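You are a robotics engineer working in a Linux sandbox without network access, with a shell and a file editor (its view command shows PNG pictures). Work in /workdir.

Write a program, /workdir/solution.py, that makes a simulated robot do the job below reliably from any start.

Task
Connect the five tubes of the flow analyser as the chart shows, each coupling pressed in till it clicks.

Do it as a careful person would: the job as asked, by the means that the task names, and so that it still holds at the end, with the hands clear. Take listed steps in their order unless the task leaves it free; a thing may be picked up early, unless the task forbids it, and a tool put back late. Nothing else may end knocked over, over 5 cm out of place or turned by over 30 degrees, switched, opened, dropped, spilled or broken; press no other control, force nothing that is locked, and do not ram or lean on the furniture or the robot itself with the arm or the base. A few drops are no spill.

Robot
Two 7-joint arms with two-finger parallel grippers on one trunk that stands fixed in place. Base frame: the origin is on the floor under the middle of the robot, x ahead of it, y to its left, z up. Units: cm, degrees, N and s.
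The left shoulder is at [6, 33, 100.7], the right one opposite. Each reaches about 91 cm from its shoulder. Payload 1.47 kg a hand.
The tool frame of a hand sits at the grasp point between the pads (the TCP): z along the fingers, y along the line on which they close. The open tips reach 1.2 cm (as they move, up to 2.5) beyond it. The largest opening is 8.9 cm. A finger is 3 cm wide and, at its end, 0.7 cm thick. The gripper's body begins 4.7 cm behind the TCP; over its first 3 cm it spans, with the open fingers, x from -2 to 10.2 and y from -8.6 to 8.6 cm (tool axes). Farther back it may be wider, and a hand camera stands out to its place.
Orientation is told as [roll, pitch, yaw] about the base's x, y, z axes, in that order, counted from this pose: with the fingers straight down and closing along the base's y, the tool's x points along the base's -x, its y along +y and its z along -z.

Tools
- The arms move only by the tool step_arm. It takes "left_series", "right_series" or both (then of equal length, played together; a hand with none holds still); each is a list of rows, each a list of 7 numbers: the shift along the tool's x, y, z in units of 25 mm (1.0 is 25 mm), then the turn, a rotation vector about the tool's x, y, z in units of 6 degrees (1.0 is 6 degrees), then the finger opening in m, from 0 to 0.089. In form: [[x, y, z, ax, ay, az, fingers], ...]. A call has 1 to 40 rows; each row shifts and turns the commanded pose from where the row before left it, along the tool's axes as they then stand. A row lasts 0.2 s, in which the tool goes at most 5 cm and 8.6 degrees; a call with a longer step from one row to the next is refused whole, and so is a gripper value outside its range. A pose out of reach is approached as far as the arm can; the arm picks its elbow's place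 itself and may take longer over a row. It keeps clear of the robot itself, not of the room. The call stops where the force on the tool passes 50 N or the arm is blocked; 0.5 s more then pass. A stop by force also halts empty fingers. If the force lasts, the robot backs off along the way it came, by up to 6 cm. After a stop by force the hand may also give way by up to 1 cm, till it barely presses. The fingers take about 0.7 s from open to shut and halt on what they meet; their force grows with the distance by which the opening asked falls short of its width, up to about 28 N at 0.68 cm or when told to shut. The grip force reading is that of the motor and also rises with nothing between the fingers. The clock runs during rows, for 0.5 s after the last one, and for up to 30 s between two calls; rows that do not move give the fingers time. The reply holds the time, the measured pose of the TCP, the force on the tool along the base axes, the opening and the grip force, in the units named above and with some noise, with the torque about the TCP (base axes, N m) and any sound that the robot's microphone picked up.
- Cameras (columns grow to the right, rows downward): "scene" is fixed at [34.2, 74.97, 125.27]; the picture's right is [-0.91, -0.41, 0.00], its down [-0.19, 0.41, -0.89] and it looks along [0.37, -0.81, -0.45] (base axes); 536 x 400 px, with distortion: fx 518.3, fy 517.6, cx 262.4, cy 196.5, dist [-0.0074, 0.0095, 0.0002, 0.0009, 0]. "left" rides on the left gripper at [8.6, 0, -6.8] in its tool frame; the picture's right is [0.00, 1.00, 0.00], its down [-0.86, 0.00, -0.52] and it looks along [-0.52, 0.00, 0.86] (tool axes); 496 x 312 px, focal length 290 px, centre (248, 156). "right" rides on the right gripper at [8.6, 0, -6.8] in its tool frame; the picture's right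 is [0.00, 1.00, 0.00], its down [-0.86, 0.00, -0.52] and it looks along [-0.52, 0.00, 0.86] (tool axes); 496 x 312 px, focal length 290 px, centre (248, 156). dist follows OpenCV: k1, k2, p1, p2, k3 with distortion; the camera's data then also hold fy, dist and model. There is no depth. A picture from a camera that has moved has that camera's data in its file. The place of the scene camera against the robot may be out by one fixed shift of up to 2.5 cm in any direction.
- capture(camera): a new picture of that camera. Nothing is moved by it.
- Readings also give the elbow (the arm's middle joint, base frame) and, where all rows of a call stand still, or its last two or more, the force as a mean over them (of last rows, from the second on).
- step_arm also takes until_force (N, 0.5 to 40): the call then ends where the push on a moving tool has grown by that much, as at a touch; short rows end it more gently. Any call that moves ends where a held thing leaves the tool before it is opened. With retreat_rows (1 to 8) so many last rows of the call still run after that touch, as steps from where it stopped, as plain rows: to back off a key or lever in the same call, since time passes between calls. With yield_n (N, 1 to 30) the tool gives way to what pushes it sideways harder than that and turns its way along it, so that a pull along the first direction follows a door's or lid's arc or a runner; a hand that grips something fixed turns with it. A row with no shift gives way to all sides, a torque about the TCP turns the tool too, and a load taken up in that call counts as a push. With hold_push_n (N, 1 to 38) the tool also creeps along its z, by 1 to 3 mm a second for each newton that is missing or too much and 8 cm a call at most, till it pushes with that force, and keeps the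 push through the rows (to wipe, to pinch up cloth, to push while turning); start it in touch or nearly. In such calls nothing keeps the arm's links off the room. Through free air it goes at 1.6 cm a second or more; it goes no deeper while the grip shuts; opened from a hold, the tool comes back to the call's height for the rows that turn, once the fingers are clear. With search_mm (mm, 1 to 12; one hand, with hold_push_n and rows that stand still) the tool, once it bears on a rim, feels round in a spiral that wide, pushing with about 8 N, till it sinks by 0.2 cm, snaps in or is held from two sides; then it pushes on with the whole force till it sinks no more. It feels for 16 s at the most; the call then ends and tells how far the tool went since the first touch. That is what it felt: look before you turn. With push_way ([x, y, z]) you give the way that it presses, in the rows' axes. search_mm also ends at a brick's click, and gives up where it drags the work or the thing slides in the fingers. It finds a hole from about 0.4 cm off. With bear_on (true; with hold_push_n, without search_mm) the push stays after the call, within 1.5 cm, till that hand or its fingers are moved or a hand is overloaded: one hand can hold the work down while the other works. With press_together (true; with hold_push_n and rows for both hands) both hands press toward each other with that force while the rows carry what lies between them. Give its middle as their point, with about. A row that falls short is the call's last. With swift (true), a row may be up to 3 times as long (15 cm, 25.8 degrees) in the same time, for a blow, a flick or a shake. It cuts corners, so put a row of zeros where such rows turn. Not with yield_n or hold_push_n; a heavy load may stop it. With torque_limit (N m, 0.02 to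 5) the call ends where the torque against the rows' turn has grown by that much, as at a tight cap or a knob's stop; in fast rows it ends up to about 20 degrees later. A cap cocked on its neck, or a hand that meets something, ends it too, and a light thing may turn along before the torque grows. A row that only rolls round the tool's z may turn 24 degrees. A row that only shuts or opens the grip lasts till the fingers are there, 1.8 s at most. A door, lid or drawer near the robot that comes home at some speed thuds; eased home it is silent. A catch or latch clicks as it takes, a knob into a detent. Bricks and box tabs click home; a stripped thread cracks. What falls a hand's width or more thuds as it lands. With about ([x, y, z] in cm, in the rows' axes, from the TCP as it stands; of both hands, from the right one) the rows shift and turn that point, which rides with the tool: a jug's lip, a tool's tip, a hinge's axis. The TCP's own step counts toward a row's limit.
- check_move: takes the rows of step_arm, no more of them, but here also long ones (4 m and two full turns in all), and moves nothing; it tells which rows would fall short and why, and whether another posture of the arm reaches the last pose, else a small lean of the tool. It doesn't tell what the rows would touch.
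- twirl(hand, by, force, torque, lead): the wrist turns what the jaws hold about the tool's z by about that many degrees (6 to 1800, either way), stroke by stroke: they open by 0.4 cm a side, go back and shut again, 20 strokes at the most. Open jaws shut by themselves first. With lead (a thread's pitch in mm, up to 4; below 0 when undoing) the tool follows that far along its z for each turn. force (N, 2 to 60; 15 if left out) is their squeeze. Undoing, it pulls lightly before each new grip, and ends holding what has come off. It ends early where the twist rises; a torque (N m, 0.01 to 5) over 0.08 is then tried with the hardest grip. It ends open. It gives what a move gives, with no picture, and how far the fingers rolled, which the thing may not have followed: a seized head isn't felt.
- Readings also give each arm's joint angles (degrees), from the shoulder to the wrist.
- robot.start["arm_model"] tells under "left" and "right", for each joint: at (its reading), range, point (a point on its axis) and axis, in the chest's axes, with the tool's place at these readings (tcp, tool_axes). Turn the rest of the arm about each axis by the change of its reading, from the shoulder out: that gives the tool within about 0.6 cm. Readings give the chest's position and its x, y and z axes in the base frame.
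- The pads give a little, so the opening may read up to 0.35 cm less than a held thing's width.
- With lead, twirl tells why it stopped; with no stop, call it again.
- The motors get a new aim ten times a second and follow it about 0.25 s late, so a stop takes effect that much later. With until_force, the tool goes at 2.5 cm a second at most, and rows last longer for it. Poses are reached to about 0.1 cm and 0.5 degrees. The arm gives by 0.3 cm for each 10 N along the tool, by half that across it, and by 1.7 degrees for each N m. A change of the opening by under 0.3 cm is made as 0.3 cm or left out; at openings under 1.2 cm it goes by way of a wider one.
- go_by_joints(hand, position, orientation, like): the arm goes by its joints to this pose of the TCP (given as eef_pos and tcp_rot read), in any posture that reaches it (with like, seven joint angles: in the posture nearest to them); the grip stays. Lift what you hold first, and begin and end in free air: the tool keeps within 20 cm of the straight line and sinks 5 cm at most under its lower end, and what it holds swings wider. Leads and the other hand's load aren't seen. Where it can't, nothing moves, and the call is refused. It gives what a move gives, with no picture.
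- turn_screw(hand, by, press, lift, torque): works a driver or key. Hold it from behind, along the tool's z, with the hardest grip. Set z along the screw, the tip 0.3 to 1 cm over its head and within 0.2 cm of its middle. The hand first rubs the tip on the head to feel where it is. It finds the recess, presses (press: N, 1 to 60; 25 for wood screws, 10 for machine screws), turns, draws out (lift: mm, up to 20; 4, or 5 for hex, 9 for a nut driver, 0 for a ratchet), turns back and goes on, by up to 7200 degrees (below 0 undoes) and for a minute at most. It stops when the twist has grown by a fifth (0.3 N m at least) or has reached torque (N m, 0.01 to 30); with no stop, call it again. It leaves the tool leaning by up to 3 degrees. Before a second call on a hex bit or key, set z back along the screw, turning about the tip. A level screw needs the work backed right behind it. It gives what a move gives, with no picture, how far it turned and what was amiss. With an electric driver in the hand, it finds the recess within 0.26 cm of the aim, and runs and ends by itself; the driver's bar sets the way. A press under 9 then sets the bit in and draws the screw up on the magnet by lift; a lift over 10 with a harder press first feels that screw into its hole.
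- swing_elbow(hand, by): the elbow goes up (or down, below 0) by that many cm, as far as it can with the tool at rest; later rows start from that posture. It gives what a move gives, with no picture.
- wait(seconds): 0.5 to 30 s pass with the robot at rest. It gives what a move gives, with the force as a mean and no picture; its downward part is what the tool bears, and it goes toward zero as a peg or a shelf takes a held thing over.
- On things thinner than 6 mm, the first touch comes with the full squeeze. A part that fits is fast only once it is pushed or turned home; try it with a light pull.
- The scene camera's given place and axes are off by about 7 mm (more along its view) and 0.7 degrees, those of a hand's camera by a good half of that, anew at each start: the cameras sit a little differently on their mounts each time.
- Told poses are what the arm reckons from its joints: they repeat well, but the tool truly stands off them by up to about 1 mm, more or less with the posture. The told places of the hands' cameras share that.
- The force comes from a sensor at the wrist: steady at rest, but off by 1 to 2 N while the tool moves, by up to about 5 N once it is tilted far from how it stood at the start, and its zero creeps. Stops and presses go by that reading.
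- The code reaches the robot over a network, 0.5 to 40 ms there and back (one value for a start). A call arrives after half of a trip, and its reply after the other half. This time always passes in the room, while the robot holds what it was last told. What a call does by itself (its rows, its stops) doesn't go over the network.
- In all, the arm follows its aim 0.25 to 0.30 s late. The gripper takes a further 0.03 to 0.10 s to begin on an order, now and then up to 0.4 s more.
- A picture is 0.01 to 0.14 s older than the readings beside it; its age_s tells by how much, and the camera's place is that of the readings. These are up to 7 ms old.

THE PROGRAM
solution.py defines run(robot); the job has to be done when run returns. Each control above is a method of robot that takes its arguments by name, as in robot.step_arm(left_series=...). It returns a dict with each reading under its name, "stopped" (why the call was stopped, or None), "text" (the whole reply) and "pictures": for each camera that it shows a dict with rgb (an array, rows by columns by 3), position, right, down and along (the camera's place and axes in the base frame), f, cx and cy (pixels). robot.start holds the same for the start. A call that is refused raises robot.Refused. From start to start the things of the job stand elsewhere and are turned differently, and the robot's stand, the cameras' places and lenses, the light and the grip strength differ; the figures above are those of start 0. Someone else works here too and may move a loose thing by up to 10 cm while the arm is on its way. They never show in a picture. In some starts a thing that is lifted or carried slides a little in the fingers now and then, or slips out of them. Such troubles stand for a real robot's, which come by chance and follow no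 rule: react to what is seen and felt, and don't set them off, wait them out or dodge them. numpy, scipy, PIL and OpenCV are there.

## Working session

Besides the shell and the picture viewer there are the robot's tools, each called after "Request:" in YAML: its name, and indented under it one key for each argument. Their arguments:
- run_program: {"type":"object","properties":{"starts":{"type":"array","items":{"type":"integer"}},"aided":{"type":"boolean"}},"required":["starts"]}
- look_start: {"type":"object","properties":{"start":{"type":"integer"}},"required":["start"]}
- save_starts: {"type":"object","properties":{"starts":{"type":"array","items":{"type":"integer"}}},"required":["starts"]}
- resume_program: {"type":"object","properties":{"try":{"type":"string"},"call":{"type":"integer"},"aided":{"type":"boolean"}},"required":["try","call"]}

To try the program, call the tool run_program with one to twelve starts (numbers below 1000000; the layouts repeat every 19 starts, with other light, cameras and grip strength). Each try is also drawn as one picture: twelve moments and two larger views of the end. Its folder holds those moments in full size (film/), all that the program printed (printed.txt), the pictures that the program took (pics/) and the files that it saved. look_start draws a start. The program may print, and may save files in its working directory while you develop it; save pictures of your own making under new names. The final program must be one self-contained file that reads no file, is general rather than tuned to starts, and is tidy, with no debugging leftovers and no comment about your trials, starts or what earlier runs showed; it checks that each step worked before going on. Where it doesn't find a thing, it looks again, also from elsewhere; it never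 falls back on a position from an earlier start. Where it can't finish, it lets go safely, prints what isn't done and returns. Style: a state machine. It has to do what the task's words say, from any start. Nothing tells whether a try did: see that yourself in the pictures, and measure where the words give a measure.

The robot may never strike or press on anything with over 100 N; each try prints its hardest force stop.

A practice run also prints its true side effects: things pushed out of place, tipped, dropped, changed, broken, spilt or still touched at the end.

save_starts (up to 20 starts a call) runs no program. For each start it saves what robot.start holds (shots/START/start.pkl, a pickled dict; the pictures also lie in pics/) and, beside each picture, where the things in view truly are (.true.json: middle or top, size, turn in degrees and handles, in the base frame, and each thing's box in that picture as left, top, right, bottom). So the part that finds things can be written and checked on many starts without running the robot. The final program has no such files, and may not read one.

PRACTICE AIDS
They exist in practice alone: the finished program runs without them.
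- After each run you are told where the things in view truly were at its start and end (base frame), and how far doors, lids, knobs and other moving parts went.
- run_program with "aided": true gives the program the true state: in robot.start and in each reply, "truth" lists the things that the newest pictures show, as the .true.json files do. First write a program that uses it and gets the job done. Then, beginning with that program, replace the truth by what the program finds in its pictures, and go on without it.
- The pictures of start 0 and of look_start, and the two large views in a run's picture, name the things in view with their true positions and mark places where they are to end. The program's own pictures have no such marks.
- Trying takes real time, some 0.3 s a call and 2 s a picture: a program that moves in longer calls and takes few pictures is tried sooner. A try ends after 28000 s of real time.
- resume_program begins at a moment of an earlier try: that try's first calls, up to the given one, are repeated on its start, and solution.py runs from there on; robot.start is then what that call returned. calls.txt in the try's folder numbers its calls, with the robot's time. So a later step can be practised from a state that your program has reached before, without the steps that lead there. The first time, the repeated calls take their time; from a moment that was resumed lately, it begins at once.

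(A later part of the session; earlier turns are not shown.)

```bash
cd /workdir && cat src/00_head.py src/40_view.py src/50_tubes.py
```

```text
"""Connects the five tubes of the flow analyser as its chart shows.

One hand pinches a tube and lifts it, so that its couplings hang free. The other hand takes
each coupling by its top end, sets it over its port and presses it in till it clicks.
Lengths are in cm and angles in radians, unless a name says otherwise.
"""
import itertools

import cv2
import numpy as np
from scipy import ndimage, sparse
from scipy.optimize import least_squares
from scipy.sparse.csgraph import connected_components, dijkstra, minimum_spanning_tree
from scipy.spatial import cKDTree
from scipy.spatial.transform import Rotation

HANDS = ("left", "right")
OTHER = {"left": "right", "right": "left"}
SIDE = {"left": 1.0, "right": -1.0}
COLOURS = ("red", "orange", "yellow", "green", "blue")
X, Y, UP = np.eye(3)

# The analyser, measured from the middle of its row of ports (back, left, up).
PORT_PITCH = 4.0
PORTS = np.array([[0.0, (4.5 - k) * PORT_PITCH, 0.0] for k in range(10)])
TABLE_LEVEL, TABLE_EDGE = -5.0, -13.5
FIXTURES = {
    "table": ((TABLE_EDGE - 2, -50, -80), (70, 50, TABLE_LEVEL)),
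    "wall": ((-100, -200, -80), (100, -51, 150)),
    "cabinet": ((0, 52, -80), (100, 200, 150)),
    "case": ((-2.75, -20.8, -6), (14.0, 20.8, 0)),
    "pump": ((6.5, 10.5, -1), (13.5, 17.5, 1.8)),
    "coil": ((8.8, -6.5, -1), (11.5, 6.5, 2.3)),
    "heater and cell": ((7.0, -19.9, -1), (13.0, -8.4, 2.6)),
    "left rail": ((-3.0, 25.2, -6), (24.3, 27.7, -2.9)),
    "right rail": ((-1.0, -27.7, -6), (16.8, -25.2, -2.9)),
    "feet": ((4.5, -23.3, -6), (6.9, 23.3, -4.5)),
    "left rail's feet": ((-5.0, 25.2, -6), (26.3, 27.7, -4.5)),
    "right rail's feet": ((-3.0, -27.7, -6), (19.0, -25.2, -4.5)),
}
GROUNDS = ["table", "case", "left rail", "right rail"]

# The chart, measured from the middle of its row of dots (into the board, left, up its slope).
CHART_PITCH, CHART_LEAN = 3.78, np.radians(30)
CHART_BOARD = (0, -21.2, -14.6), (12, 21.2, 16)

# A coupling, measured from the middle of its body, and its tube.
BODY_HALF, BODY_RADIUS, TIP_OFFSET = 1.5, 0.75, 2.75
SPIGOT_OFFSET, SPIGOT_REACH = 0.15, 1.35
TUBE_LENGTH, TUBE_RADIUS = 30.0, 0.19
SEATED_DEPTH = 1.15

# The hand, in its tool frame.
FINGER_TIP = 2.47
CAMERA_AT = np.array([8.6, 0.0, -6.8])
CAMERA_AXES = np.array([[0.0, -0.856, -0.517], [1.0, 0.0, 0.0], [0.0, -0.517, 0.856]])
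FINGERS_DOWN = np.diag([-1.0, 1.0, -1.0])


class Setback(Exception):
    """A step didn't work out, and the job has to take stock."""


# ---------------------------------------------------------------- pictures

HUES = {"red": (-20, 12), "orange": (12, 34), "yellow": (34, 70), "green": (100, 175), "blue": (219, 255)}


class Camera:
    """What has been learnt of a hand's camera: its colour cast, and how it sits on its mount (shift, turn)."""

    def __init__(self, hand):
        self.hand, self.gains, self.mount = hand, None, np.zeros(6)

    def balanced(self, rgb):
        rgb = rgb.astype(np.float32)
        if self.gains is None:
            grey = rgb[(rgb.min(axis=2) > 40) & (rgb.max(axis=2) < 245)]
            self.gains = 120 / np.median(grey) / np.median(grey / grey.mean(axis=1, keepdims=True), axis=0)
        return (rgb * self.gains / 255).astype(np.float32)


class View:
    """One picture of a hand's camera, with its place and its colours sorted."""

    def __init__(self, picture, camera, tool, opening):
        self.camera, self.tool, self.opening = camera, tool, opening
        self.told_eye = np.array(picture["position"], float)
        axes = np.column_stack([picture["right"], picture["down"], picture["along"]])
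        self.told_axes = Rotation.from_matrix(axes).as_matrix()
        self.focal, self.centre = picture["f"], np.array([picture["cx"], picture["cy"]]) - 0.5
        self.rgb = camera.balanced(picture["rgb"])
        self.grey = self.rgb.mean(axis=2)
        self.size = np.array(self.grey.shape[::-1])
        self.hue, self.saturation, self.chroma = self.tints(0.6)
        vivid = (self.saturation > 0.22) & (self.chroma > 0.075)
        vivid &= self.chroma > 0.45 * cv2.dilate(self.chroma, np.ones((3, 3)))
        self.masks = {c: vivid & (self.hue >= low) & (self.hue < high) for c, (low, high) in HUES.items()}
        red, yellow = (cv2.dilate(cv2.erode(self.masks[c].astype(np.uint8), np.ones((2, 2))), np.ones((7, 7)))
                       for c in ("red", "yellow"))
        self.masks["orange"] &= red & yellow == 0
        self.vivid = np.any(list(self.masks.values()), axis=0)
        self.cache = {}
        self.settle()
        self.fingers = self.finger_mask().astype(np.float32)

    def tints(self, blur):
        """Maps of hue (in degrees, from -60), saturation and chroma."""
        hue, saturation, value = cv2.split(cv2.cvtColor(cv2.GaussianBlur(self.rgb, (0, 0), blur), cv2.COLOR_RGB2HSV))
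        return (hue + 60) % 360 - 60, saturation, saturation * value

    def settle(self):
        """Takes over the camera's present calibration."""
        self.eye = self.told_eye + self.told_axes @ self.camera.mount[:3]
        self.axes = self.told_axes @ rotation(self.camera.mount[3:])

    def project(self, points):
        local = (points - self.eye) @ self.axes
        depth = np.maximum(local[..., 2], 1e-3)
        return local[..., :2] / depth[..., None] * self.focal + self.centre, depth

    def rays(self, pixels):
        flat = (np.asarray(pixels, float) - self.centre) / self.focal
        return np.concatenate([flat, np.ones_like(flat[..., :1])], axis=-1) @ self.axes.T

    def on_level(self, pixels, level):
        rays = self.rays(pixels)
        return self.eye + rays * ((level - self.eye[2]) / np.minimum(rays[..., 2], -1e-3))[..., None]

    def shows(self, pixels):
        return ((pixels > 1) & (pixels < self.size - 2)).all(axis=-1)

    @staticmethod
    def sample(image, pixels):
        flat = pixels.reshape(-1, 2)
        return ndimage.map_coordinates(image, flat.T[::-1], order=1, mode="nearest").reshape(pixels.shape[:-1])

    def ridges(self, colour):
        """Maps of the depth inside this colour's mask, of nearness to its middle line, and of where it could hide."""
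        if colour not in self.cache:
            mask = self.masks[colour].astype(np.uint8)
            inside = cv2.distanceTransform(mask, cv2.DIST_L2, 5)
            smooth = cv2.GaussianBlur(inside, (0, 0), 1.1)
            middle = smooth / np.maximum(cv2.dilate(smooth, np.ones((5, 5))), 0.3)
            covered = cv2.dilate((self.vivid & (mask == 0)).astype(np.uint8), np.ones((3, 3)))
            self.cache[colour] = cv2.dilate(inside, np.ones((3, 3))), middle, np.maximum(covered, self.fingers)
        return self.cache[colour]

    def edges(self, colour):
        """A map of how far each pixel lies outside the things of this colour, below 0 inside them, even in deep shade."""
        if ("edges", colour) not in self.cache:
            (hue, saturation, chroma), (low, high) = self.tints(1.2), HUES[colour]
            shaded = (hue >= low - 6) & (hue < high + 6) & (saturation > 0.36) & (chroma > 0.022) & (chroma < 0.12)
            shaded &= chroma > 0.4 * cv2.dilate(chroma, np.ones((5, 5)))
            mask = self.masks[colour] | shaded
            peak = cv2.dilate(self.chroma * mask, np.ones((5, 5)))
            fringe = (peak > 0) & (self.chroma > 0.5 * peak) & (self.hue >= low - 6) & (self.hue < high + 6) & ~self.vivid
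            mask = (mask | fringe).astype(np.uint8)
            inside, outside = (cv2.distanceTransform(m, cv2.DIST_L2, 5) for m in (mask, 1 - mask))
            self.cache["edges", colour] = cv2.GaussianBlur(np.minimum(outside, 99) - inside + mask - 0.5, (0, 0), 0.7)
        return self.cache["edges", colour]

    def blind(self, colour):
        """A map of where a thing of this colour could hide: behind a gripper, or behind a thing of another colour."""
        if ("blind", colour) not in self.cache:
            dark = cv2.morphologyEx(((self.grey < 0.2) & (self.saturation < 0.3)).astype(np.uint8), cv2.MORPH_OPEN, np.ones((7, 7)))
            others = cv2.dilate(dark | self.vivid & ~self.masks[colour], np.ones((3, 3))) * (self.edges(colour) > -1)
            self.cache["blind", colour] = np.maximum(others, self.fingers)
        return self.cache["blind", colour]

    def tint(self, colour):
        """A map of the saturation of whatever has about this colour."""
        low, high = HUES[colour]
        return self.saturation * (self.hue > low - 10) * (self.hue < high + 10) * np.minimum(1, self.chroma / 0.025)

    def finger_mask(self, margin=0.35):
        """The pixels that the hand's own fingers hide."""
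        mask, pad = np.zeros(self.grey.shape, np.uint8), self.opening / 2
        knuckle = 5.2 + 0.45 * self.opening
        parts = [((FINGER_TIP, pad + 0.65), (1.3, pad + 0.65)), ((1.4, pad + 1.4), (-1.5, pad + 1.6)),
                 ((-1.2, pad + 2.2), (-4.0, knuckle))]
        for side, part in itertools.product((-1, 1), parts):
            corners = [(x * (1.5 + margin), side * y, z + margin)
                       for z, outer in part for x in (-1, 1) for y in (pad - margin, outer + margin)]
            pixels, _ = self.project(self.tool[0] + np.array(corners) @ self.tool[1].T)
            cv2.fillConvexPoly(mask, cv2.convexHull(np.clip(pixels, -2000, 2000).astype(np.int32)), 1)
        return (mask > 0) & (cv2.dilate((self.grey < 0.27).astype(np.uint8), np.ones((5, 5))) > 0)


# ---------------------------------------------------------------- tubes

def votes(view, colour, points, room):
    """For each point: up to 1 if the view shows the colour's middle line there, -1 if it shows none, 0 if it can't."""
    _, middle, covered = view.ridges(colour)
    pixels, _ = view.project(points)
    shown = view.shows(pixels)
    vote = np.zeros(shown.shape)
    vote[shown] = 2 * view.sample(middle, pixels[shown]) - 1
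    against = vote < 0
    excused = view.sample(covered, pixels[against]) > 0.3
    for name in ("case", "left rail", "right rail", "pump", "heater and cell"):
        excused |= room.hides(name, view.eye, points[against])
    vote[against] *= np.where(excused, 0.05, 1)
    return vote


def triangulate(views, colour, room, low, high):
    """Points between two corners at which the views agree on this colour, how thick it is there, and how sure."""
    found = [np.zeros((0, 5))]
    for view in views:
        pixels = np.argwhere(view.masks[colour] & (view.ridges(colour)[1] > 0.88))[:, ::-1]
        rays = unit(view.rays(pixels)) + 1e-9
        walls = np.array([low - view.eye, high - view.eye])[:, None] / rays
        near, far = np.maximum(5, walls.min(axis=0).max(axis=1)), walls.max(axis=0).min(axis=1)
        inside = np.flatnonzero(far > near + 1)
        keep = inside[np.unique(np.round(rays * far[:, None] / 0.25)[inside], axis=0, return_index=True)[1]]
        if not len(keep):
            continue
        steps = np.arange(0, (far - near)[keep].max(), 0.15)
        points = view.eye + rays[keep, None] * np.maximum(far[keep, None] - steps, near[keep, None])[..., None]
        score = -3.0 * (room.distances(points, ["case", "left rail", "right rail"]).min(-1) < -0.1)
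        for other in views:
            if norm(other.eye - view.eye) > 3:
                score += votes(other, colour, points, room)
        best = np.arange(len(keep)), (score - 0.015 * steps).argmax(axis=1)
        points, score = points[best][score[best] > 0.5], score[best][score[best] > 0.5]
        radii = []
        for other in views:
            at, depth = other.project(points)
            radius = (other.sample(other.ridges(colour)[0], at) - 0.5) * depth / other.focal
            radii.append(np.where(other.shows(at) & (radius > 0), radius, 0))
        found.append(np.column_stack([points, np.sort(radii, axis=0)[-2], score]))
    found = np.vstack(found)
    found = found[room.distances(found[:, :3], ["chart"])[:, 0] > 0.9]
    return found[:, :3], found[:, 3], found[:, 4]


def groups(points, link):
    """A label for each point, the same for points that steps no longer than link join."""
    return connected_components(sparse.csr_matrix(norm(points[:, None] - points) < link), directed=False)[1]


class Tube:
    """One tube as some views show it: points along it, points of its couplings, and how they hang together."""

    def __init__(self, views, colour, room, low, high):
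        self.colour = colour
        points, radii, score = triangulate(views, colour, room, low, high)
        sure = score > min(1.2, 0.7 * (len(views) - 1) - 0.1)
        points, thick = points[sure], radii[sure] > 0.5
        self.bodies = [body for body in self.clusters(self.thinned(points[thick]), 0.8) if len(body) >= 4][:2]
        self.body_points = np.vstack([np.zeros((0, 3)), *self.bodies])
        points = self.thinned(points)
        if self.bodies and len(points):
            points = points[cKDTree(self.body_points).query(points)[0] > 0.95]
        self.points = np.vstack([np.zeros((0, 3)), *(part for part in self.clusters(points, 0.8) if len(part) >= 4)])
        self.apart = norm(self.points[:, None] - self.points)
        self.along = self.apart
        if len(self.points):
            bridges = minimum_spanning_tree(self.apart).toarray()
            self.along = dijkstra(np.maximum(bridges * (bridges < 6), self.apart * (self.apart < 0.75)), directed=False)

    @staticmethod
    def thinned(points):
        """The points that aren't strays, each drawn to the middle of its neighbours, about 0.3 cm apart."""
        near = norm(points[:, None] - points) < 0.5
        count = near.sum(axis=1)
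        points = ((near @ points) / np.maximum(count, 1)[:, None])[count >= 3]
        return points[np.unique(np.round(points / 0.3), axis=0, return_index=True)[1]]

    @staticmethod
    def clusters(points, link):
        if not len(points):
            return []
        labels = groups(points, link)
        return sorted((points[labels == k] for k in set(labels)), key=len, reverse=True)

    def root(self, body):
        """The index of the point at which the tube leaves this coupling."""
        near = self.apart < 1.3
        lopsided = norm(near @ self.points / near.sum(axis=1)[:, None] - self.points)
        return np.argmin(np.abs(norm(self.points - body.mean(axis=0)) - SPIGOT_REACH) - 3 * lopsided)

    def spots(self):
        """The places by which the tube may be picked up."""
        everything = self.balls()
        for body in self.bodies:
            middle = body.mean(axis=0)
            distance = norm(everything[:, :3] - middle)
            yield Spot(self.colour, middle, body, BODY_RADIUS, 0.0, everything[distance > 2.6], everything[distance.argmax(), :3])
        roots = [self.root(body) for body in self.bodies if len(self.points)]
        from_end, taken = self.along[roots].min(axis=0, initial=np.inf) + 0.3, []
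        for index in np.argsort(np.abs(from_end - 5.5)):
            near = np.flatnonzero(self.apart[index] < 1.4)
            if from_end[index] > 1.7 and len(near) > 5 and not (self.apart[index, taken] < 0.9).any():
                taken.append(index)
                along = np.where(np.isfinite(self.along[index]), self.along[index], self.apart[index])
                rest = np.delete(everything, np.flatnonzero(along < 2.6), axis=0)
                piece = self.points[near[np.argsort(from_end[near])]]
                yield Spot(self.colour, self.points[index], piece, TUBE_RADIUS, from_end[index], rest, self.points[along.argmax()])

    def balls(self):
        return np.vstack([np.insert(self.points, 3, TUBE_RADIUS, axis=1), np.insert(self.body_points, 3, 0.7, axis=1)])

    def passes(self, port):
        """Whether the tube lies on this port or close by it."""
        return (segment_distance(self.balls()[:, :3], port, port + 3 * UP) < 1.6).any()

    def rises_over(self, other):
        """For each place where this tube crosses the other one or nearly touches it, how much higher it lies there."""
        mine = self.balls()[:, :3]
        offset = mine[:, None] - other.balls()[:, :3]
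        weights = np.maximum(0, 1.2 - norm(offset[..., :2])) ** 2
        near = np.flatnonzero(weights.any(axis=1))
        labels = groups(mine[near], 1.2) if len(near) else []
        places = [near[labels == k] for k in set(labels)]
        return [np.average(offset[at, :, 2], weights=weights[at]) for at in places if weights[at].sum() > 0.3]


class Spot:
    """A place by which a tube may be picked up: a short piece of the tube itself, or the body of one of its couplings."""

    def __init__(self, colour, point, piece, radius, from_end, rest, far_end):
        """piece has the points of what is to be gripped, from the side of the nearer end; rest has the tube's other balls."""
        self.colour, self.point, self.piece, self.radius, self.rest, self.far_end = colour, point, piece, radius, rest, far_end
        self.is_body = radius == BODY_RADIUS
        self.opening, self.widest = (3.6, 3.3) if self.is_body else (1.7, 0.5)
        self.from_end = min(from_end, TUBE_LENGTH - 8)
        _, spread, axes = np.linalg.svd(piece - piece.mean(axis=0), full_matrices=False)
        self.tangent = axes[0] * np.copysign(1, axes[0] @ (piece[0] - point))
        self.stray = 0.0 if self.is_body else norm(spread[1:]) / np.sqrt(len(piece))


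class Pinch:
    """A pose in which the finger tips can close on a spot."""

    def __init__(self, spot, point, pose, cost):
        self.spot, self.pose, self.cost = spot, pose, cost
        self.in_tool = (point - pose[0]) @ pose[1]

    @property
    def shallow(self):
        """Whether the finger tips only just reach past the spot, so that they have to feel for the ground."""
        return self.in_tool[2] > FINGER_TIP - 0.5

    def offset(self, view):
        """How far to the side of its known place the view shows the spot, or None if it doesn't show it there."""
        shifts = np.linspace(-1.2, 1.2, 49)
        pixels, _ = view.project(self.spot.piece + shifts[:, None, None] * self.pose[1][:, 1])
        score = view.sample(view.ridges(self.spot.colour)[1], pixels).mean(axis=1) - 0.1 * np.abs(shifts)
        return shifts[score.argmax()] * self.pose[1][:, 1] if score.max() > 0.4 else None

    def hold(self, hand):
        """The tube as it hangs from this pinch. An end that is too short for another hand to take doesn't count."""
        way, length = np.copysign(1, self.spot.tangent @ self.pose[1][:, 0]) * X, self.spot.from_end
        ends = [(way, length), (UP if self.spot.is_body else -way, TUBE_LENGTH - length)]
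        return Hold(hand, self.spot.colour, self.in_tool, sorted((end for end in ends if end[1] > 3.5), key=lambda end: end[1]))


def pinch_frames(tangent):
    """Tool frames whose fingers close across this tangent, and a cost for each."""
    side, yaw, pitch, roll = np.array([
        turns for turns in itertools.product((1, -1), (0, -0.4, 0.4, -0.8, 0.8), (0, -0.25, 0.25, -0.55, 0.55, -0.85, 0.85),
                                             (0, -0.16, 0.16, -0.45, 0.45)) if abs(turns[1]) < 0.5 or abs(turns[2]) > 0.5]).T
    slope = np.arctan2(tangent[2], norm(tangent[:2]))
    costs = 6 * yaw ** 2 + 1.5 * np.abs(roll) + 0.8 * np.abs(pitch) + 1.5 * (pitch + side * slope) ** 2
    upright = frame_from(-UP, heading(bearing(tangent) + yaw) * side[:, None])
    return upright @ about(X, roll) @ about(Y, pitch), costs


def pinches(spot, clutter, room, arms):
    """The pinches at this spot that the hand has room for, with a cost: low near an end and with nothing else in them.

    clutter holds the points and radii of all other tubes.
    """
    if spot.stray > 0.3 or abs(spot.tangent[2]) > 0.85 and not spot.is_body:
        return []
    point, balls = spot.point.copy(), hand_balls(spot.opening)
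    above_ground = room.distances(point, GROUNDS).min() - spot.radius
    flat = above_ground < 0.26 and room.distances(point - (spot.radius + 0.3) * UP, GROUNDS).min() < 0
    if flat:
        point[2] -= above_ground
    frames, cost = pinch_frames(unit(spot.tangent * [1, 1, 0]) if spot.is_body else spot.tangent)
    awkward = np.min([arm.awkwardness(point - FINGER_TIP * frames[:, :, 2], frames) for arm in arms], axis=0)
    frames, cost, awkward = frames[awkward < 12], cost[awkward < 12], awkward[awkward < 12]
    depths = np.array([0.9, 0.7, 0.55, 0.4, 0.28, 0.17])
    lowest = -np.sign(np.round(frames[:, 2, 0], 2))[:, None] * frames[:, :, 0] * (above_ground < 0.8)
    pos = point - 1.1 * lowest[:, None] + (depths[:, None] - FINGER_TIP) * frames[:, None, :, 2]
    gaps = room.gaps(place_balls(balls, pos, frames[:, None]), balls[:, 3])
    least = np.array([name == "table" or flat and name in GROUNDS for name in room.boxes]) * -0.42 + 0.3
    fits = (gaps > np.maximum(least, 0.1 if spot.is_body else -1)).all(axis=2)
    deepest = fits.argmax(axis=1)
    pos, gaps = pos[np.arange(len(pos)), deepest], gaps[np.arange(len(pos)), deepest]

    others = np.vstack([spot.rest, clutter])
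    others = others[norm(others[:, :3] - point) < 9]
    crowding = (finger_gap(np.einsum("fpi,fij->fpj", others[:, :3] - pos[:, None], frames), spot.opening) - others[:, 3])
    crowding = crowding.min(axis=1, initial=1.0)

    cost += 8 * np.maximum(0, 0.5 - crowding) + 4 * spot.stray + np.interp(depths[deepest], [0.17, 0.28, 0.9], [2, 0.7, 0])
    cost += 2 * np.maximum(0, 1 - np.delete(gaps, list(room.boxes).index("table"), axis=1).min(axis=1))
    cost += np.interp(spot.from_end, [2, 4, 5, 7, 10, 15, 30], [4, 2.5, 0, 0, 1.5, 3, 2]) + 0.2 * awkward
    return [Pinch(spot, point, (pos[k], frames[k]), cost[k]) for k in np.flatnonzero(fits.any(axis=1) & (crowding > -0.5))]
```

```bash
cd /workdir && cat src/30_rig.py; cat t_find.py; cat off.py
```

```text
# ---------------------------------------------------------------- moving

class Rig:
    """The robot: its readings, and moves that are checked against the room, the other arm and loose things."""

    MARGIN, LEAST_MARGIN = 3.5, 1.5
    # A start and a stop spread over one swing of a hanging tube leave it at rest.
    EASING = np.array([0.1, 0.2, 0.2, 0.2, 0.2, 0.1])

    def __init__(self, robot):
        self.robot, self.state = robot, robot.start
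        chest = np.array(self.state["chest position"])
        self.arms = {h: Arm(self.state["arm_model"][h], chest, self.state["chest axes"]) for h in HANDS}
        self.asked = {h: min(8.9, self.width(h)) for h in HANDS}
        self.cameras = {h: Camera(h) for h in HANDS}
        self.random = np.random.default_rng(0)
        self.room = Room()
        self.room.put("trunk", [-20, -13, -100], [11, 13, 25], chest)
        self.loops = self.loose = np.zeros((0, 4))

    def pose(self, hand):
        return np.array(self.state[hand + "_eef_pos"]), frame_from_angles(self.state[hand + "_tcp_rot"])

    def joints(self, hand, count=1):
        return np.tile(np.radians(self.state[hand + "_joint angles"]), (count, 1))

    def width(self, hand):
        return self.state[hand + "_gripper_width"]

    def heard(self, sound):
        return sound in str(self.state.get("heard"))

    def balls(self, hand, q=None, opening=None):
        return self.arms[hand].balls(self.joints(hand) if q is None else q, self.asked[hand] if opening is None else opening)

    def room_gaps(self, hand, q, opening=None):
        return self.room.gaps(*self.balls(hand, q, opening))

    def link_gap(self, hand, q):
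        """For each posture, the room that the arm has behind its hand."""
        centres, radii = self.balls(hand, q)
        count = len(Arm.LINK_RADII)
        return self.room.gaps(centres[:, :count], radii[:count]).min(axis=1)

    def loops_gap(self, balls):
        return gap_between(balls, (self.loops[:, :3], self.loops[:, 3]))

    def gaps(self, hand, q):
        """For each posture, its distance from each box of the room, from the other arm and, last, from loose things."""
        balls = self.balls(hand, q)
        return np.column_stack([self.room.gaps(*balls), gap_between(balls, self.balls(OTHER[hand])),
                                gap_between(balls, (self.loose[:, :3], self.loose[:, 3])) + 2])

    def look(self, hand):
        picture = self.robot.capture(camera=hand)["pictures"][hand]
        return View(picture, self.cameras[hand], self.pose(hand), self.width(hand))

    def still_rows(self, hand, count, **options):
        self.state = self.robot.step_arm(**{hand + "_series": [[0] * 6 + [self.asked[hand] / 100]] * count}, **options)

    def fingers(self, hand, opening):
        if opening != self.asked[hand]:
            self.asked[hand] = opening
            self.still_rows(hand, 2)

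    def shut(self, hand):
        """Shuts a hand that should be empty; if something is between its fingers, draws back from that first."""
        for _ in range(3):
            self.fingers(hand, 0)
            if self.width(hand) < 0.12:
                break
            self.let_go(hand, 3.5)

    def let_go(self, hand, opening, distance=9.0):
        """Opens the hand and draws it clear; if a tube holds it back, it goes back and tries another way."""
        self.fingers(hand, opening)
        start = self.pose(hand)
        for attempt in range(4):
            if self.withdraw(hand, distance, 0.3 * attempt):
                break
            self.glide({hand: between(start, self.pose(hand), 0.4)}, step=1.0, until_force=5)
        self.unbend(hand)

    def glide(self, goals, rolls=None, step=3.0, turn=0.13, eased=False, **options):
        """Moves the hands in straight lines to their goals, in steps of this size. Tells whether they got there."""
        starts, rolls = {h: self.pose(h) for h in goals}, {**dict.fromkeys(HANDS, 0.0), **(rolls or {})}
        spans = [max(norm(goal[0] - starts[h][0]) / step,
                     (norm(turn_between(starts[h][1], goal[1] @ about(UP, -rolls[h]))) + abs(rolls[h])) / turn)
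                 for h, goal in goals.items()]
        count, done = max(1, int(np.ceil(max(spans)))), 0.0
        for steps in np.array_split(np.full(count, 1 / count), (count + 34) // 35):
            shares = done + np.cumsum([0, *np.convolve(steps, self.EASING if eased else 1)])
            done, series = shares[-1], {}
            for hand, goal in goals.items():
                pos, frame = map(np.array, zip(*(between(starts[hand], goal, share, rolls[hand]) for share in shares)))
                to_tool = np.swapaxes(frame[:-1], 1, 2)
                shift = apply(to_tool, np.diff(pos, axis=0)) / 2.5
                spin = apply(to_tool, turn_between(frame[:-1], frame[1:])) / np.radians(6)
                series[hand + "_series"] = np.insert(np.hstack([shift, spin]), 6, self.asked[hand] / 100, axis=1).tolist()
            self.state = self.robot.step_arm(**series, **options)
            if self.state["stopped"] or "out of reach" in self.state["text"]:
                return False
        return all(self.is_at(h, goal) for h, goal in goals.items())

    def is_at(self, hand, goal):
        pos, frame = self.pose(hand)
        return norm(pos - goal[0]) < 0.7 and norm(turn_between(frame, goal[1])) < 0.06

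    def glides(self, hand, goals, roll=0.0, count=8, alone=True, start=None):
        """The postures along straight moves to these goals, from here or from the postures start, and a cost for each.

        The cost is infinite if the way isn't clear. The other arm counts only if this one moves alone.
        """
        arm = self.arms[hand]
        way, made = arm.follow(self.joints(hand, len(goals[0])) if start is None else start, goals, count, roll)
        cost, heeded = np.full(len(made), np.inf), np.s_[:, :-1 if alone else -2]
        if made.any():
            now = self.gaps(hand, self.joints(hand))[heeded]
            gaps = self.gaps(hand, way[made].reshape(-1, 7))[heeded].reshape(made.sum(), count, -1)
            clear = (gaps > np.minimum(self.LEAST_MARGIN, now - 0.3)).all(axis=(1, 2))
            strain = arm.strain(way[made])
            tight = np.maximum(0, self.MARGIN - gaps[:, count // 2:].min(axis=(1, 2)))
            cost[made] = np.where(clear, 4 * strain[:, -1] + 2 * strain.max(axis=1) + tight, np.inf)
        return way, cost

    def withdraw(self, hand, distance, veer):
        """Draws the hand back by up to this distance, along its fingers or veering off them. Tells whether nothing held it."""
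        pos, frame = self.pose(hand)
        aside = heading(np.array(self.random.uniform(-np.pi, np.pi)))
        wanted = distance * frame @ unit(veer * aside - UP)
        shifts = (wanted + self.random.normal(0, 0.2 * distance, (60, 3))) * self.random.uniform(0.3, 1, (60, 1))
        shifts[0], rolls = wanted, self.random.normal(0, veer, 60)
        goals = pos + shifts, frame @ about(UP, rolls)
        cost = self.glides(hand, goals, rolls, count=4)[1] + norm(shifts - wanted)
        if cost.min() == np.inf:
            return True
        self.glide({hand: pick(goals, cost.argmin())}, step=0.5, turn=0.05, until_force=4)
        return not self.state["stopped"]

    def unbend(self, hand):
        """Tips the fingers down, if the wrist is bent back."""
        if not Arm.plain(self.joints(hand))[0]:
            pos, frame = self.pose(hand)
            shifts = self.random.normal(0, 3, (100, 3))
            goals = tipped_down((pos + shifts, np.tile(frame, (100, 1, 1))), self.random.uniform(0.3, 1.2, 100))
            way, cost = self.glides(hand, goals, count=5)
            cost += 0.3 * norm(shifts) + 20 * ~Arm.plain(way[:, -1])
            if cost.min() < np.inf:
                self.glide({hand: pick(goals, cost.argmin())})

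    def reach(self, hand, pos, frame, cost):
        """Takes the hand through free air to the best of these poses. Tells whether it could."""
        q, index = self.arms[hand].postures(pos, frame)
        gap = self.gaps(hand, q).min(axis=1)
        total = cost[index] + 4 * self.arms[hand].strain(q) + 0.4 * norm(q - self.joints(hand))
        total += 0.3 * np.maximum(0, self.MARGIN + 4 - gap)
        fit = (gap > self.MARGIN) & Arm.plain(q)
        return any(self.travel(hand, q[i]) for i in [i for i in np.argsort(total) if fit[i]][:6])

    def route(self, hand, goal):
        """Postures that lead clear of everything from the present one to the goal, or None."""
        arm, start = self.arms[hand], self.joints(hand)[0]
        needed = np.minimum(self.MARGIN, self.gaps(hand, np.array([start, goal])).min(axis=0) - 0.15)

        def clear(a, b):
            way = np.linspace(a, b, 3 + int(np.abs(b - a) @ [14, 14, 10, 10, 6, 6, 3]))
            return (self.gaps(hand, way) > needed).all()

        if clear(start, goal):
            return [goal]
        ahead, behind = [], []
        for spread in (0.15, 0.3, 0.5, 0.8):
            vias = start + self.random.uniform(0, 1, (150, 1)) * (goal - start)
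            vias = np.clip(vias + self.random.normal(0, spread, vias.shape), arm.low + 0.1, arm.high - 0.1)
            vias = vias[(self.gaps(hand, vias) > needed + 1).all(axis=1) & Arm.plain(vias)]
            for via in sorted(vias, key=lambda v: norm(v - start) + norm(v - goal))[:50]:
                first, second = clear(start, via), clear(via, goal)
                if first and second:
                    return [via, goal]
                ahead += [via] * int(first)
                behind += [via] * int(second)
        pairs = sorted(itertools.product(ahead, behind), key=lambda pair: norm(pair[0] - pair[1]))
        return next(([a, b, goal] for a, b in pairs[:100] if clear(a, b)), None)

    def travel(self, hand, goal):
        """Takes the arm to this posture by its joints. Tells whether there was a way."""
        way = self.route(hand, goal)
        return way is not None and all(self.swing(hand, q) for q in way)

    def swing(self, hand, goal, depth=0):
        """One straight move of the joints, halved where the tool would sweep too wide or the robot declines."""
        start = self.joints(hand)[0]
        pos, frame, _, _ = self.arms[hand].forward(np.linspace(start, goal, 13))
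        sag = min(pos[0, 2], pos[-1, 2]) - pos[:, 2].min()
        if depth == 3 or (segment_distance(pos, pos[0], pos[-1]).max() < 12 and sag < 3):
            try:
                self.state = self.robot.go_by_joints(hand=hand, position=pos[-1].tolist(), like=np.degrees(goal).tolist(),
                                                     orientation=angles_from_frame(frame[-1]).tolist())
            except self.robot.Refused:
                if depth == 3:
                    return False
            else:
                if self.state["stopped"]:
                    raise Setback(f"the {hand} arm was stopped on its way")
                return True
        return all(self.swing(hand, q, depth + 1) for q in ((start + goal) / 2, goal))

    def look_from(self, hand, eye, target, scatter=4.0):
        """A view of the target from near this eye, or None."""
        count = 120
        shifts = self.random.normal(0, scatter, (count, 3)) * self.random.uniform(0, 1.5, (count, 1))
        swings = self.random.normal(0, 0.4, count)
        poses = camera_pose(eye + shifts, target, heading(swings) + 0.3 * UP)
        return self.look(hand) if self.reach(hand, *poses, norm(shifts) / 2 + np.abs(swings)) else None

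    def look_round(self, hand, target, distance, earlier):
        """A view of the target from this distance and from another side than the earlier views, or None."""
        count = 200
        rise = self.random.uniform(0.05, 0.9, count)[:, None]
        sides = bearing(self.arms[hand].shoulder - target) + self.random.uniform(-1.1, 1.1, count)
        ways = np.cos(rise) * heading(sides) + np.sin(rise) * UP
        eyes = target + distance * ways
        cost = np.zeros(count)
        before = [unit(view.eye - target) for view in earlier]
        for way in before:
            cost += 25 * np.maximum(0, 0.6 - norm(ways - way))
        if len(before) > 1:
            cost += 10 * np.maximum(0, 0.3 - np.abs(ways @ unit(np.cross(*before[-2:]))))
        centres, radii = self.balls(OTHER[hand])
        sight = np.linspace(target + 4 * ways, eyes, 10, axis=1)
        cost += 3 * np.maximum(0, 3 - gap_between((sight, np.zeros(10)), (centres[0], radii)))
        past_fingers = 0.25 * self.random.choice([-1, 1], (count, 1)) * heading(sides + np.pi / 2) - 0.05 * UP
        return self.look(hand) if self.reach(hand, *camera_pose(eyes, target + distance * past_fingers, UP), cost) else None

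    def park(self, hand):
        """Takes the hand out of the way, high up beside the robot's chest."""
        home = self.arms[hand].shoulder + [36, -4 * SIDE[hand], 10]
        if norm(self.pose(hand)[0] - home) > 8:
            shifts = self.random.normal(0, 3, (60, 3))
            frames = frame_from(self.random.normal(0, 0.2, (60, 3)) + [0.7, 0, -0.7], UP)
            if not self.reach(hand, home + shifts, frames, norm(shifts) / 2):
                raise Setback(f"the {hand} hand can't get out of the way")
"""t_find.py PART [-v]: the finder on each recorded inspect, with 3, 4, ... views"""
from off import *
import time
S=build(); rows=[]; ims=[]; lab=[]; part=int(sys.argv[1])
def judge(c,pose):
    m,fr=pose; t=min(c.true,key=lambda t:S.norm(np.array(t['centre'])-m),default=None)
    if t is None: return 9,99
    e=S.norm(m+0.3*fr[:,0]+0.62*fr[:,2]-t['centre']); return e,abs(np.degrees(np.arccos(-fr[2,2]))-t.get('tilt',0))
for i,f in enumerate(sorted(glob.glob('v/cases/*.pkl'))):
    if i%2!=part: continue
    c=case(S,f); V=c.views; V=[V[2],V[0],V[1]]+V[3:] if V[2].camera.hand==c.hand else V
    leeway=6+0.4*c.length; span=np.minimum(leeway,[13,13,17]); o=[]; bad=False
    for k in range(3,len(V)+1):
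        t0=time.process_time(); F=S.find_couplings(V[:k],c.colour,c.guess-span,c.guess+span,*([c.prior] if S.find_couplings.__code__.co_argcount>4 else [])); dt=time.process_time()-t0
        F=[x for x in F if S.norm(x[0][0]-c.place)>3.3 and S.norm(x[0][0]-c.guess)<leeway]
        x=min(F,key=lambda f:S.norm(f[0][0]-c.guess)-6*f[2],default=None)
        if x is None: o.append('-'); rows.append((k,-1,0,0,dt)); continue
        e,a=judge(c,x[0]); good=e<0.55 and a<15; rows.append((k,good,x[2],x[1],dt)); o.append('%s%.1f/%.1f'%('' if good else 'BAD(e%.1f a%.0f)'%(e,a),x[2],x[1]))
        if not good and x[2]>1.7 and not bad:
            bad=True
            for v in V[:4]+[None]*(4-len(V)): ims.append(crop(S,v,c.colour,x[0][0],[x[0]],half=36,z=3,mask=False) if v else ims[-1]*0); lab.append(c.name)
    if bad or rows[-1][1]!=1 or '-v' in sys.argv: print(c.name,c.colour[0],'prior' if c.prior else '',' '.join(o))
r=np.array(rows)
for k in (3,4,5):
    x=r[r[:,0]==k]; print(k,'n',len(x),'good',(x[:,1]==1).sum(),'bad',(x[:,1]==0).sum(),'support good',np.percentile(x[x[:,1]==1,2],[5,25,50]),'bad',np.sort(x[x[:,1]==0,2])[-5:],'time %.1f'%x[:,4].mean())
if ims: sheet(ims[:32],8,'v/a%d.png'%part,0.85,lab)
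import pickle,glob,numpy as np,cv2,sys,importlib,types
from tools import grid
def build(parts=None):
    src=''.join(open(f).read() for f in sorted(glob.glob('/workdir/src/*.py')))
    m=types.ModuleType('S'); open('/tmp/S.py','w').write(src); exec(compile(src,'/tmp/S.py','exec'),m.__dict__); sys.modules['S']=m; return m
def readlog(d):
    out=[]
    with open(d+'/log.pkl','rb') as f:
        while True:
            try: out.append(pickle.load(f))
            except Exception: break
    return out
def rundir(s): return sorted(glob.glob('/workdir/runs/*_start%d'%s))[-1]
def shots(d):
    """list of (hand, picture, state, truth)"""
    L=readlog(d); st=L[0][2]; out=[]
    for name,kw,rep in L[1:]:
        if isinstance(rep,str): continue
        if name=='capture': out.append((kw['camera'],rep['pictures'][kw['camera']],st,rep.get('truth')))
        elif 'left_eef_pos' in rep: st=rep
    return L[0][2],out
SURVEY={s-38:sorted(glob.glob('/workdir/runs/01[345]_start%d'%s))[0] for s in range(38,57)}
def views_of(S,d):
    st,sh=shots(d); cams={h:S.Camera(h) for h in S.HANDS}; V=[]
    for h,p,s,t in sh:
        v=S.View(p,cams[h],(np.array(s[h+'_eef_pos']),S.frame_from_angles(s[h+'_tcp_rot'])),s[h+'_gripper_width']); v.truth=t; v.raw=p['rgb']; v.state=s; V.append(v)
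    return st,V
def calibrated(S,k):
    st,V=views_of(S,SURVEY[k]); m,t,mounts=pickle.load(open('/workdir/v/cal.pkl','rb'))[k]
    for v in V: v.camera.mount=mounts[v.camera.hand]; v.settle()
    return st,V,S.Analyser(m,t)
def ortho(v,A,u0,u1,v0,v1,w,ppc,ticks=0):
    U,W=np.meshgrid(np.arange(u1,u0,-1/ppc),np.arange(v1,v0,-1/ppc),indexing='ij')
    px=v.project(A.to_base(np.stack([U,W,np.full_like(U,w)],-1)))[0].astype(np.float32)
    im=cv2.remap((np.clip(v.rgb,0,1)*255).astype(np.uint8)[...,::-1].copy(),px,None,cv2.INTER_CUBIC)
    if ticks:
        for u in np.arange(np.ceil(u0/ticks)*ticks,u1,ticks):
            r=int((u1-u)*ppc); cv2.line(im,(0,r),(8,r),(0,255,255),1); cv2.putText(im,'%g'%u,(9,r+4),0,0.35,(0,255,255),1)
        for u in np.arange(np.ceil(v0/ticks)*ticks,v1,ticks):
            r=int((v1-u)*ppc); cv2.line(im,(r,0),(r,8),(0,255,255),1); cv2.putText(im,'%g'%u,(r-8,19),0,0.35,(0,255,255),1)
    return im
BGR=dict(zip(("red","orange","yellow","green","blue"),[(0,0,255),(0,140,255),(0,230,230),(0,220,0),(255,120,0)]))
def room_of(S,V,A):
    R=S.Room(); A.furnish(R)
    c=S.read_chart(V[3]) or S.read_chart(V[8]) or (None,A.to_base([30,0,7.5]),0)
    S.put_chart(R,c[1],c[2]); return R
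class Plan:
    """top view with a side view below"""
    def __init__(s,A,S,v0=-50,v1=48,ppc=10,u0=-17,u1=30,h=14):
        s.A,s.v1,s.ppc,s.u1,s.u0,s.h=A,v1,ppc,u1,u0,h; s.im=np.full((int((u1-u0+h)*ppc),int((v1-v0)*ppc),3),30,np.uint8)
        for n,(lo,hi) in S.FIXTURES.items():
            cv2.rectangle(s.im,s.top(lo),s.top(hi),(90,90,90),1)
            if n not in('table','wall'): cv2.rectangle(s.im,s.side(lo),s.side(hi),(70,70,70),1)
    def top(s,l): return int((s.v1-l[1])*s.ppc),int((s.u1-l[0])*s.ppc)
    def side(s,l): return int((s.v1-l[1])*s.ppc),int((s.u1-s.u0+s.h-6-l[2])*s.ppc)
    def dots(s,P,col,r=1,th=-1):
        for l in s.A.to_local(np.reshape(P,(-1,3))):
            cv2.circle(s.im,s.top(l),r,col,th); cv2.circle(s.im,s.side(l),r,col,th)
    def line(s,P,col,th=1):
        L=s.A.to_local(np.reshape(P,(-1,3)))
        for f in (s.top,s.side): cv2.polylines(s.im,[np.array([f(l) for l in L],np.int32)],False,col,th)
import io,os
np.set_printoptions(suppress=True,linewidth=200,precision=2)
class Run:
    """a dev run: log, job states, views by call number"""
    def __init__(s,S,name):
        s.S=S; s.d=sorted(glob.glob('/workdir/runs/%s*'%name))[0]; s.L=readlog(s.d); s.states=[]
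        with open(s.d+'/states.pkl','rb') as f:
            while True:
                try: s.states.append(pickle.load(f))
                except Exception: break
        s.off=s.states[0][0]
    def state_at(s,n):
        return next(r for _,_,r in s.L[n-s.off::-1] if not isinstance(r,str) and 'left_eef_pos' in r)
    def view(s,n,job):
        _,kw,rep=s.L[n-s.off]; h=kw['camera']; st=s.state_at(n); S=s.S
        v=S.View(rep['pictures'][h],job.rig.cameras[h],(np.array(st[h+'_eef_pos']),S.frame_from_angles(st[h+'_tcp_rot'])),st[h+'_gripper_width']); v.n=n; v.truth=rep.get('truth'); v.raw=rep['pictures'][h]['rgb']; return v
    def job(s,n,k=0):
        e=[x for x in s.states if x[0]>=n][k]; S=s.S
        class U(pickle.Unpickler):
            def persistent_load(u,p): return None if p=='robot' else p if isinstance(p,tuple) else getattr(S,p[4:])
        j=U(io.BytesIO(e[2])).load(); j.state_name=e[1]; j.n=e[0]
        j.views=[s.view(v[1],j) for v in j.views if v[1]>s.off]
        return j
    def views(s,a,b,job): return [s.view(n,job) for n in range(a,b+1) if n-s.off<len(s.L) and s.L[n-s.off][0]=='capture']
def bgr(v): return (np.clip(v.rgb,0,1)*255).astype(np.uint8)[...,::-1].copy()
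def crop(S,v,colour,at,cs=(),half=45,z=3,mask=True):
    c=v.project(np.array(at,float))[0]; M=np.array([[z,0,z*(half-c[0])],[0,z,z*(half-c[1])]]); size=(2*half*z,)*2
    im=cv2.warpAffine(bgr(v),M,size,flags=cv2.INTER_CUBIC)
    if mask:
        m=cv2.warpAffine(v.edges(colour).astype(np.float32),M,size,borderValue=9)<0
        cv2.drawContours(im,cv2.findContours(m.astype(np.uint8),cv2.RETR_LIST,cv2.CHAIN_APPROX_NONE)[0],-1,(255,0,255),1)
    P=lambda p:tuple(((v.project(p)[0]-c+half)*z).astype(int))
    for m,f in cs:
        for p,w in zip(*S.outline(m,f[:,2],v.eye)):
            if w>.5: cv2.circle(im,P(p),1,(255,255,0),-1)
        cv2.line(im,P(m+1.5*f[:,2]),P(m+2.75*f[:,2]),(0,255,0),1); cv2.line(im,P(m+.75*f[:,0]),P(m+2*f[:,0]),(255,255,255),1)
    return im
def case(S,f):
    c=types.SimpleNamespace(**pickle.load(open(f,'rb'))); c.name=os.path.basename(f)[:-4]; cams={h:S.Camera(h) for h in S.HANDS}
    for h in cams: cams[h].gains,cams[h].mount=c.cams[h]
    c.all=[]
    for n,h,p,st,t in c.raw:
        v=S.View(p,cams[h],(np.array(st[h+'_eef_pos']),S.frame_from_angles(st[h+'_tcp_rot'])),st[h+'_gripper_width']); v.n=n; v.truth=t; c.all.append(v)
    c.views=c.all[:c.count]; c.A=S.Analyser(*c.A); c.room=S.Room(); c.room.boxes=c.boxes
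    T=[t for v in c.views[::-1] for t in (v.truth or []) if t['name']==c.colour+' coupling']; c.true=[]
    for t in T:
        if all(S.norm(np.array(t['centre'])-u['centre'])>1 for u in c.true): c.true.append(t)
    return c
def sheet(ims,cols,out='v/a.png',s=1,labels=None): grid(ims,out,cols,s,labels=labels)
def traces(S,k):
    m,t,boxes,D=pickle.load(open('/workdir/v/traces%d.pkl'%(k%2),'rb'))[k]; A=S.Analyser(m,t); R=S.Room(); R.boxes=boxes; T={}
    for c,d in D.items(): T[c]=S.Tube.__new__(S.Tube); T[c].__dict__=d
    return A,R,T
```

```bash
cd /workdir && cat ed.py && cat mkcases.py && cat dbg.sh && cat src/10_math.py | grep -n "^def \|\"\"\"" 
```

```text
def sub(f,a,b,n=1):
    s=open(f).read(); assert s.count(a)>=1,(f,a); open(f,'w').write(s.replace(a,b) if n==0 else s.replace(a,b,n))
def between(f,a,b,new):
    s=open(f).read(); i=s.index(a); j=s.index(b,i) if b else len(s); open(f,'w').write(s[:i]+new+s[j:])
H,M,A,R,V,N,T,C,J=['/workdir/src/'+f for f in ('00_head.py','10_math.py','20_arm.py','30_rig.py','40_view.py','45_analyser.py','50_tubes.py','55_couplings.py','60_job.py')]
"""collects inspect episodes (raw) into v/cases/*.pkl"""
from off import *
S=build(); os.makedirs('v/cases',exist_ok=True)
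for name in sys.argv[1:]:
    R=Run(S,name)
    for i,(n,st,_) in enumerate(R.states[:-1]):
        if st!='inspect': continue
        j=R.job(n,[x[1] for x in R.states if x[0]>=n].index(st)); h=j.hold
        ns=[m for m in range(n+1,R.states[i+1][0]+1) if R.L[m][0]=='capture']
        if len(ns)<3: continue
        k=next((k for k in range(i+1,min(i+4,len(R.states))) if R.states[k][1]=='take' and R.states[k][0]==R.states[i+1][0]),None)
        more=[m for m in range(R.states[k][0]+1,(R.states[k+1:] or [(len(R.L)-1,)])[0][0]+1) if R.L[m][0]=='capture'][:2] if k else []
        raw=[(m,R.L[m][1]['camera'],R.L[m][2]['pictures'][R.L[m][1]['camera']],{k:v for k,v in R.state_at(m).items() if k not in('pictures','truth','text')},R.L[m][2].get('truth')) for m in ns+more]
        tool=j.rig.pose(h.hand)
        pickle.dump(dict(raw=raw,count=len(ns),colour=h.colour,hand=h.hand,place=tool[0]+tool[1]@h.point,cams={k:(c.gains,c.mount) for k,c in j.rig.cameras.items()},
            A=(j.analyser.middle,j.analyser.turn),boxes=j.rig.room.boxes,seated=j.seated,prior=j.coupling,guess=j.coupling[0] if j.coupling else h.hanging(tool,h.ends[0]),length=h.ends[0][1]),open('v/cases/%s_%03d.pkl'%(name.replace('start',''),n),'wb'))
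#!/bin/bash
# dbg.sh RUN [from] [to] : compact debug output
grep -v -E "^ +fit|^== (calib|read_ch|find_an|present|let_go|trace|dangle|lift)|vs predicted|closed w|posture off|REFUSED" runs/$1/debug.txt | sed -E 's/step_arm stopped=//; s/the force on the tool changed by as much as was asked; *[a-z]* *[a-z]*//; s/heard=None//; s/ real[0-9]*//; s/it sank and bears again, or is held from two sides; the com*//; s/the [a-z]* tool went since the first touch/went/; s/ vs hang \[[^]]*\]//; s/ err \[[^]]*\] tilt [^ ]* yaw [^ ]*//; s/row [0-9]* \((.)[a-z]* hand\):/\1/; s/(\.[0-9])[0-9]+/\1/g; s/ in hand .* slant/ s/; s/ w 1\.. at .*//; s/ fingers \[[^]]*\]//; s/  */ /g; s/\[ /[/g; s/.(red|orange|yellow|green|blue).: //g; s/presentation ([0-9.inf]*) roll ([-0-9]*).*/P\1 r\2/; s/ pin \[[^]]* ([-0-9.]+) ?\] spigot \[[^]]* ([-0-9.]+) ?\]/ p\1 s\2/; s/ views / v/; s/ len / L/; s/\] t[0-9]+ [lr] /] /; s/heard=snap went.*/snap/; s/ \{\(.*//; s/ \[-?[0-9.]+ -?[0-9.]+ [0-9.]+ ?\]$//' | grep -v -E '^ \[[0-9]+\] *(=None)? *$' | cut -c1-190 | awk '/^==/{printf "\n%s",$0;next}{printf " |%s",$0}' | sed 's/^== //' | sed -n "${2:-1},${3:-999}p"
4:def norm(v):
8:def unit(v):
13:def rotation(vector):
17:def about(axis, angle):
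21:def tipping(a, b):
22:    """The least rotation that takes the direction a to the direction b."""
27:def apply(frame, v):
31:def turn_between(a, b):
32:    """The rotation vector, in base axes, that takes the frame a to the frame b."""
36:def heading(angle):
40:def bearing(v):
44:def wrap(angle):
48:def frame_from(z, x):
49:    """The frame with this z axis whose x axis is as near to x as can be."""
56:def frame_from_angles(degrees):
60:def angles_from_frame(frame):
67:def camera_pose(eye, target, top):
68:    """The tool pose whose camera looks from eye at target, with top upward in the picture."""
75:def pick(poses, index):
79:def backed(pose, distance):
80:    """The pose this far back along its z."""
84:def tipped_down(pose, most):
85:    """The pose, turned about its origin till its z is at most this far from straight down."""
91:def between(start, goal, share, roll=0.0):
92:    """The pose at this share of the straight way from start to goal, with this roll about its z on the way."""
97:def segment_distance(points, a, b):
```

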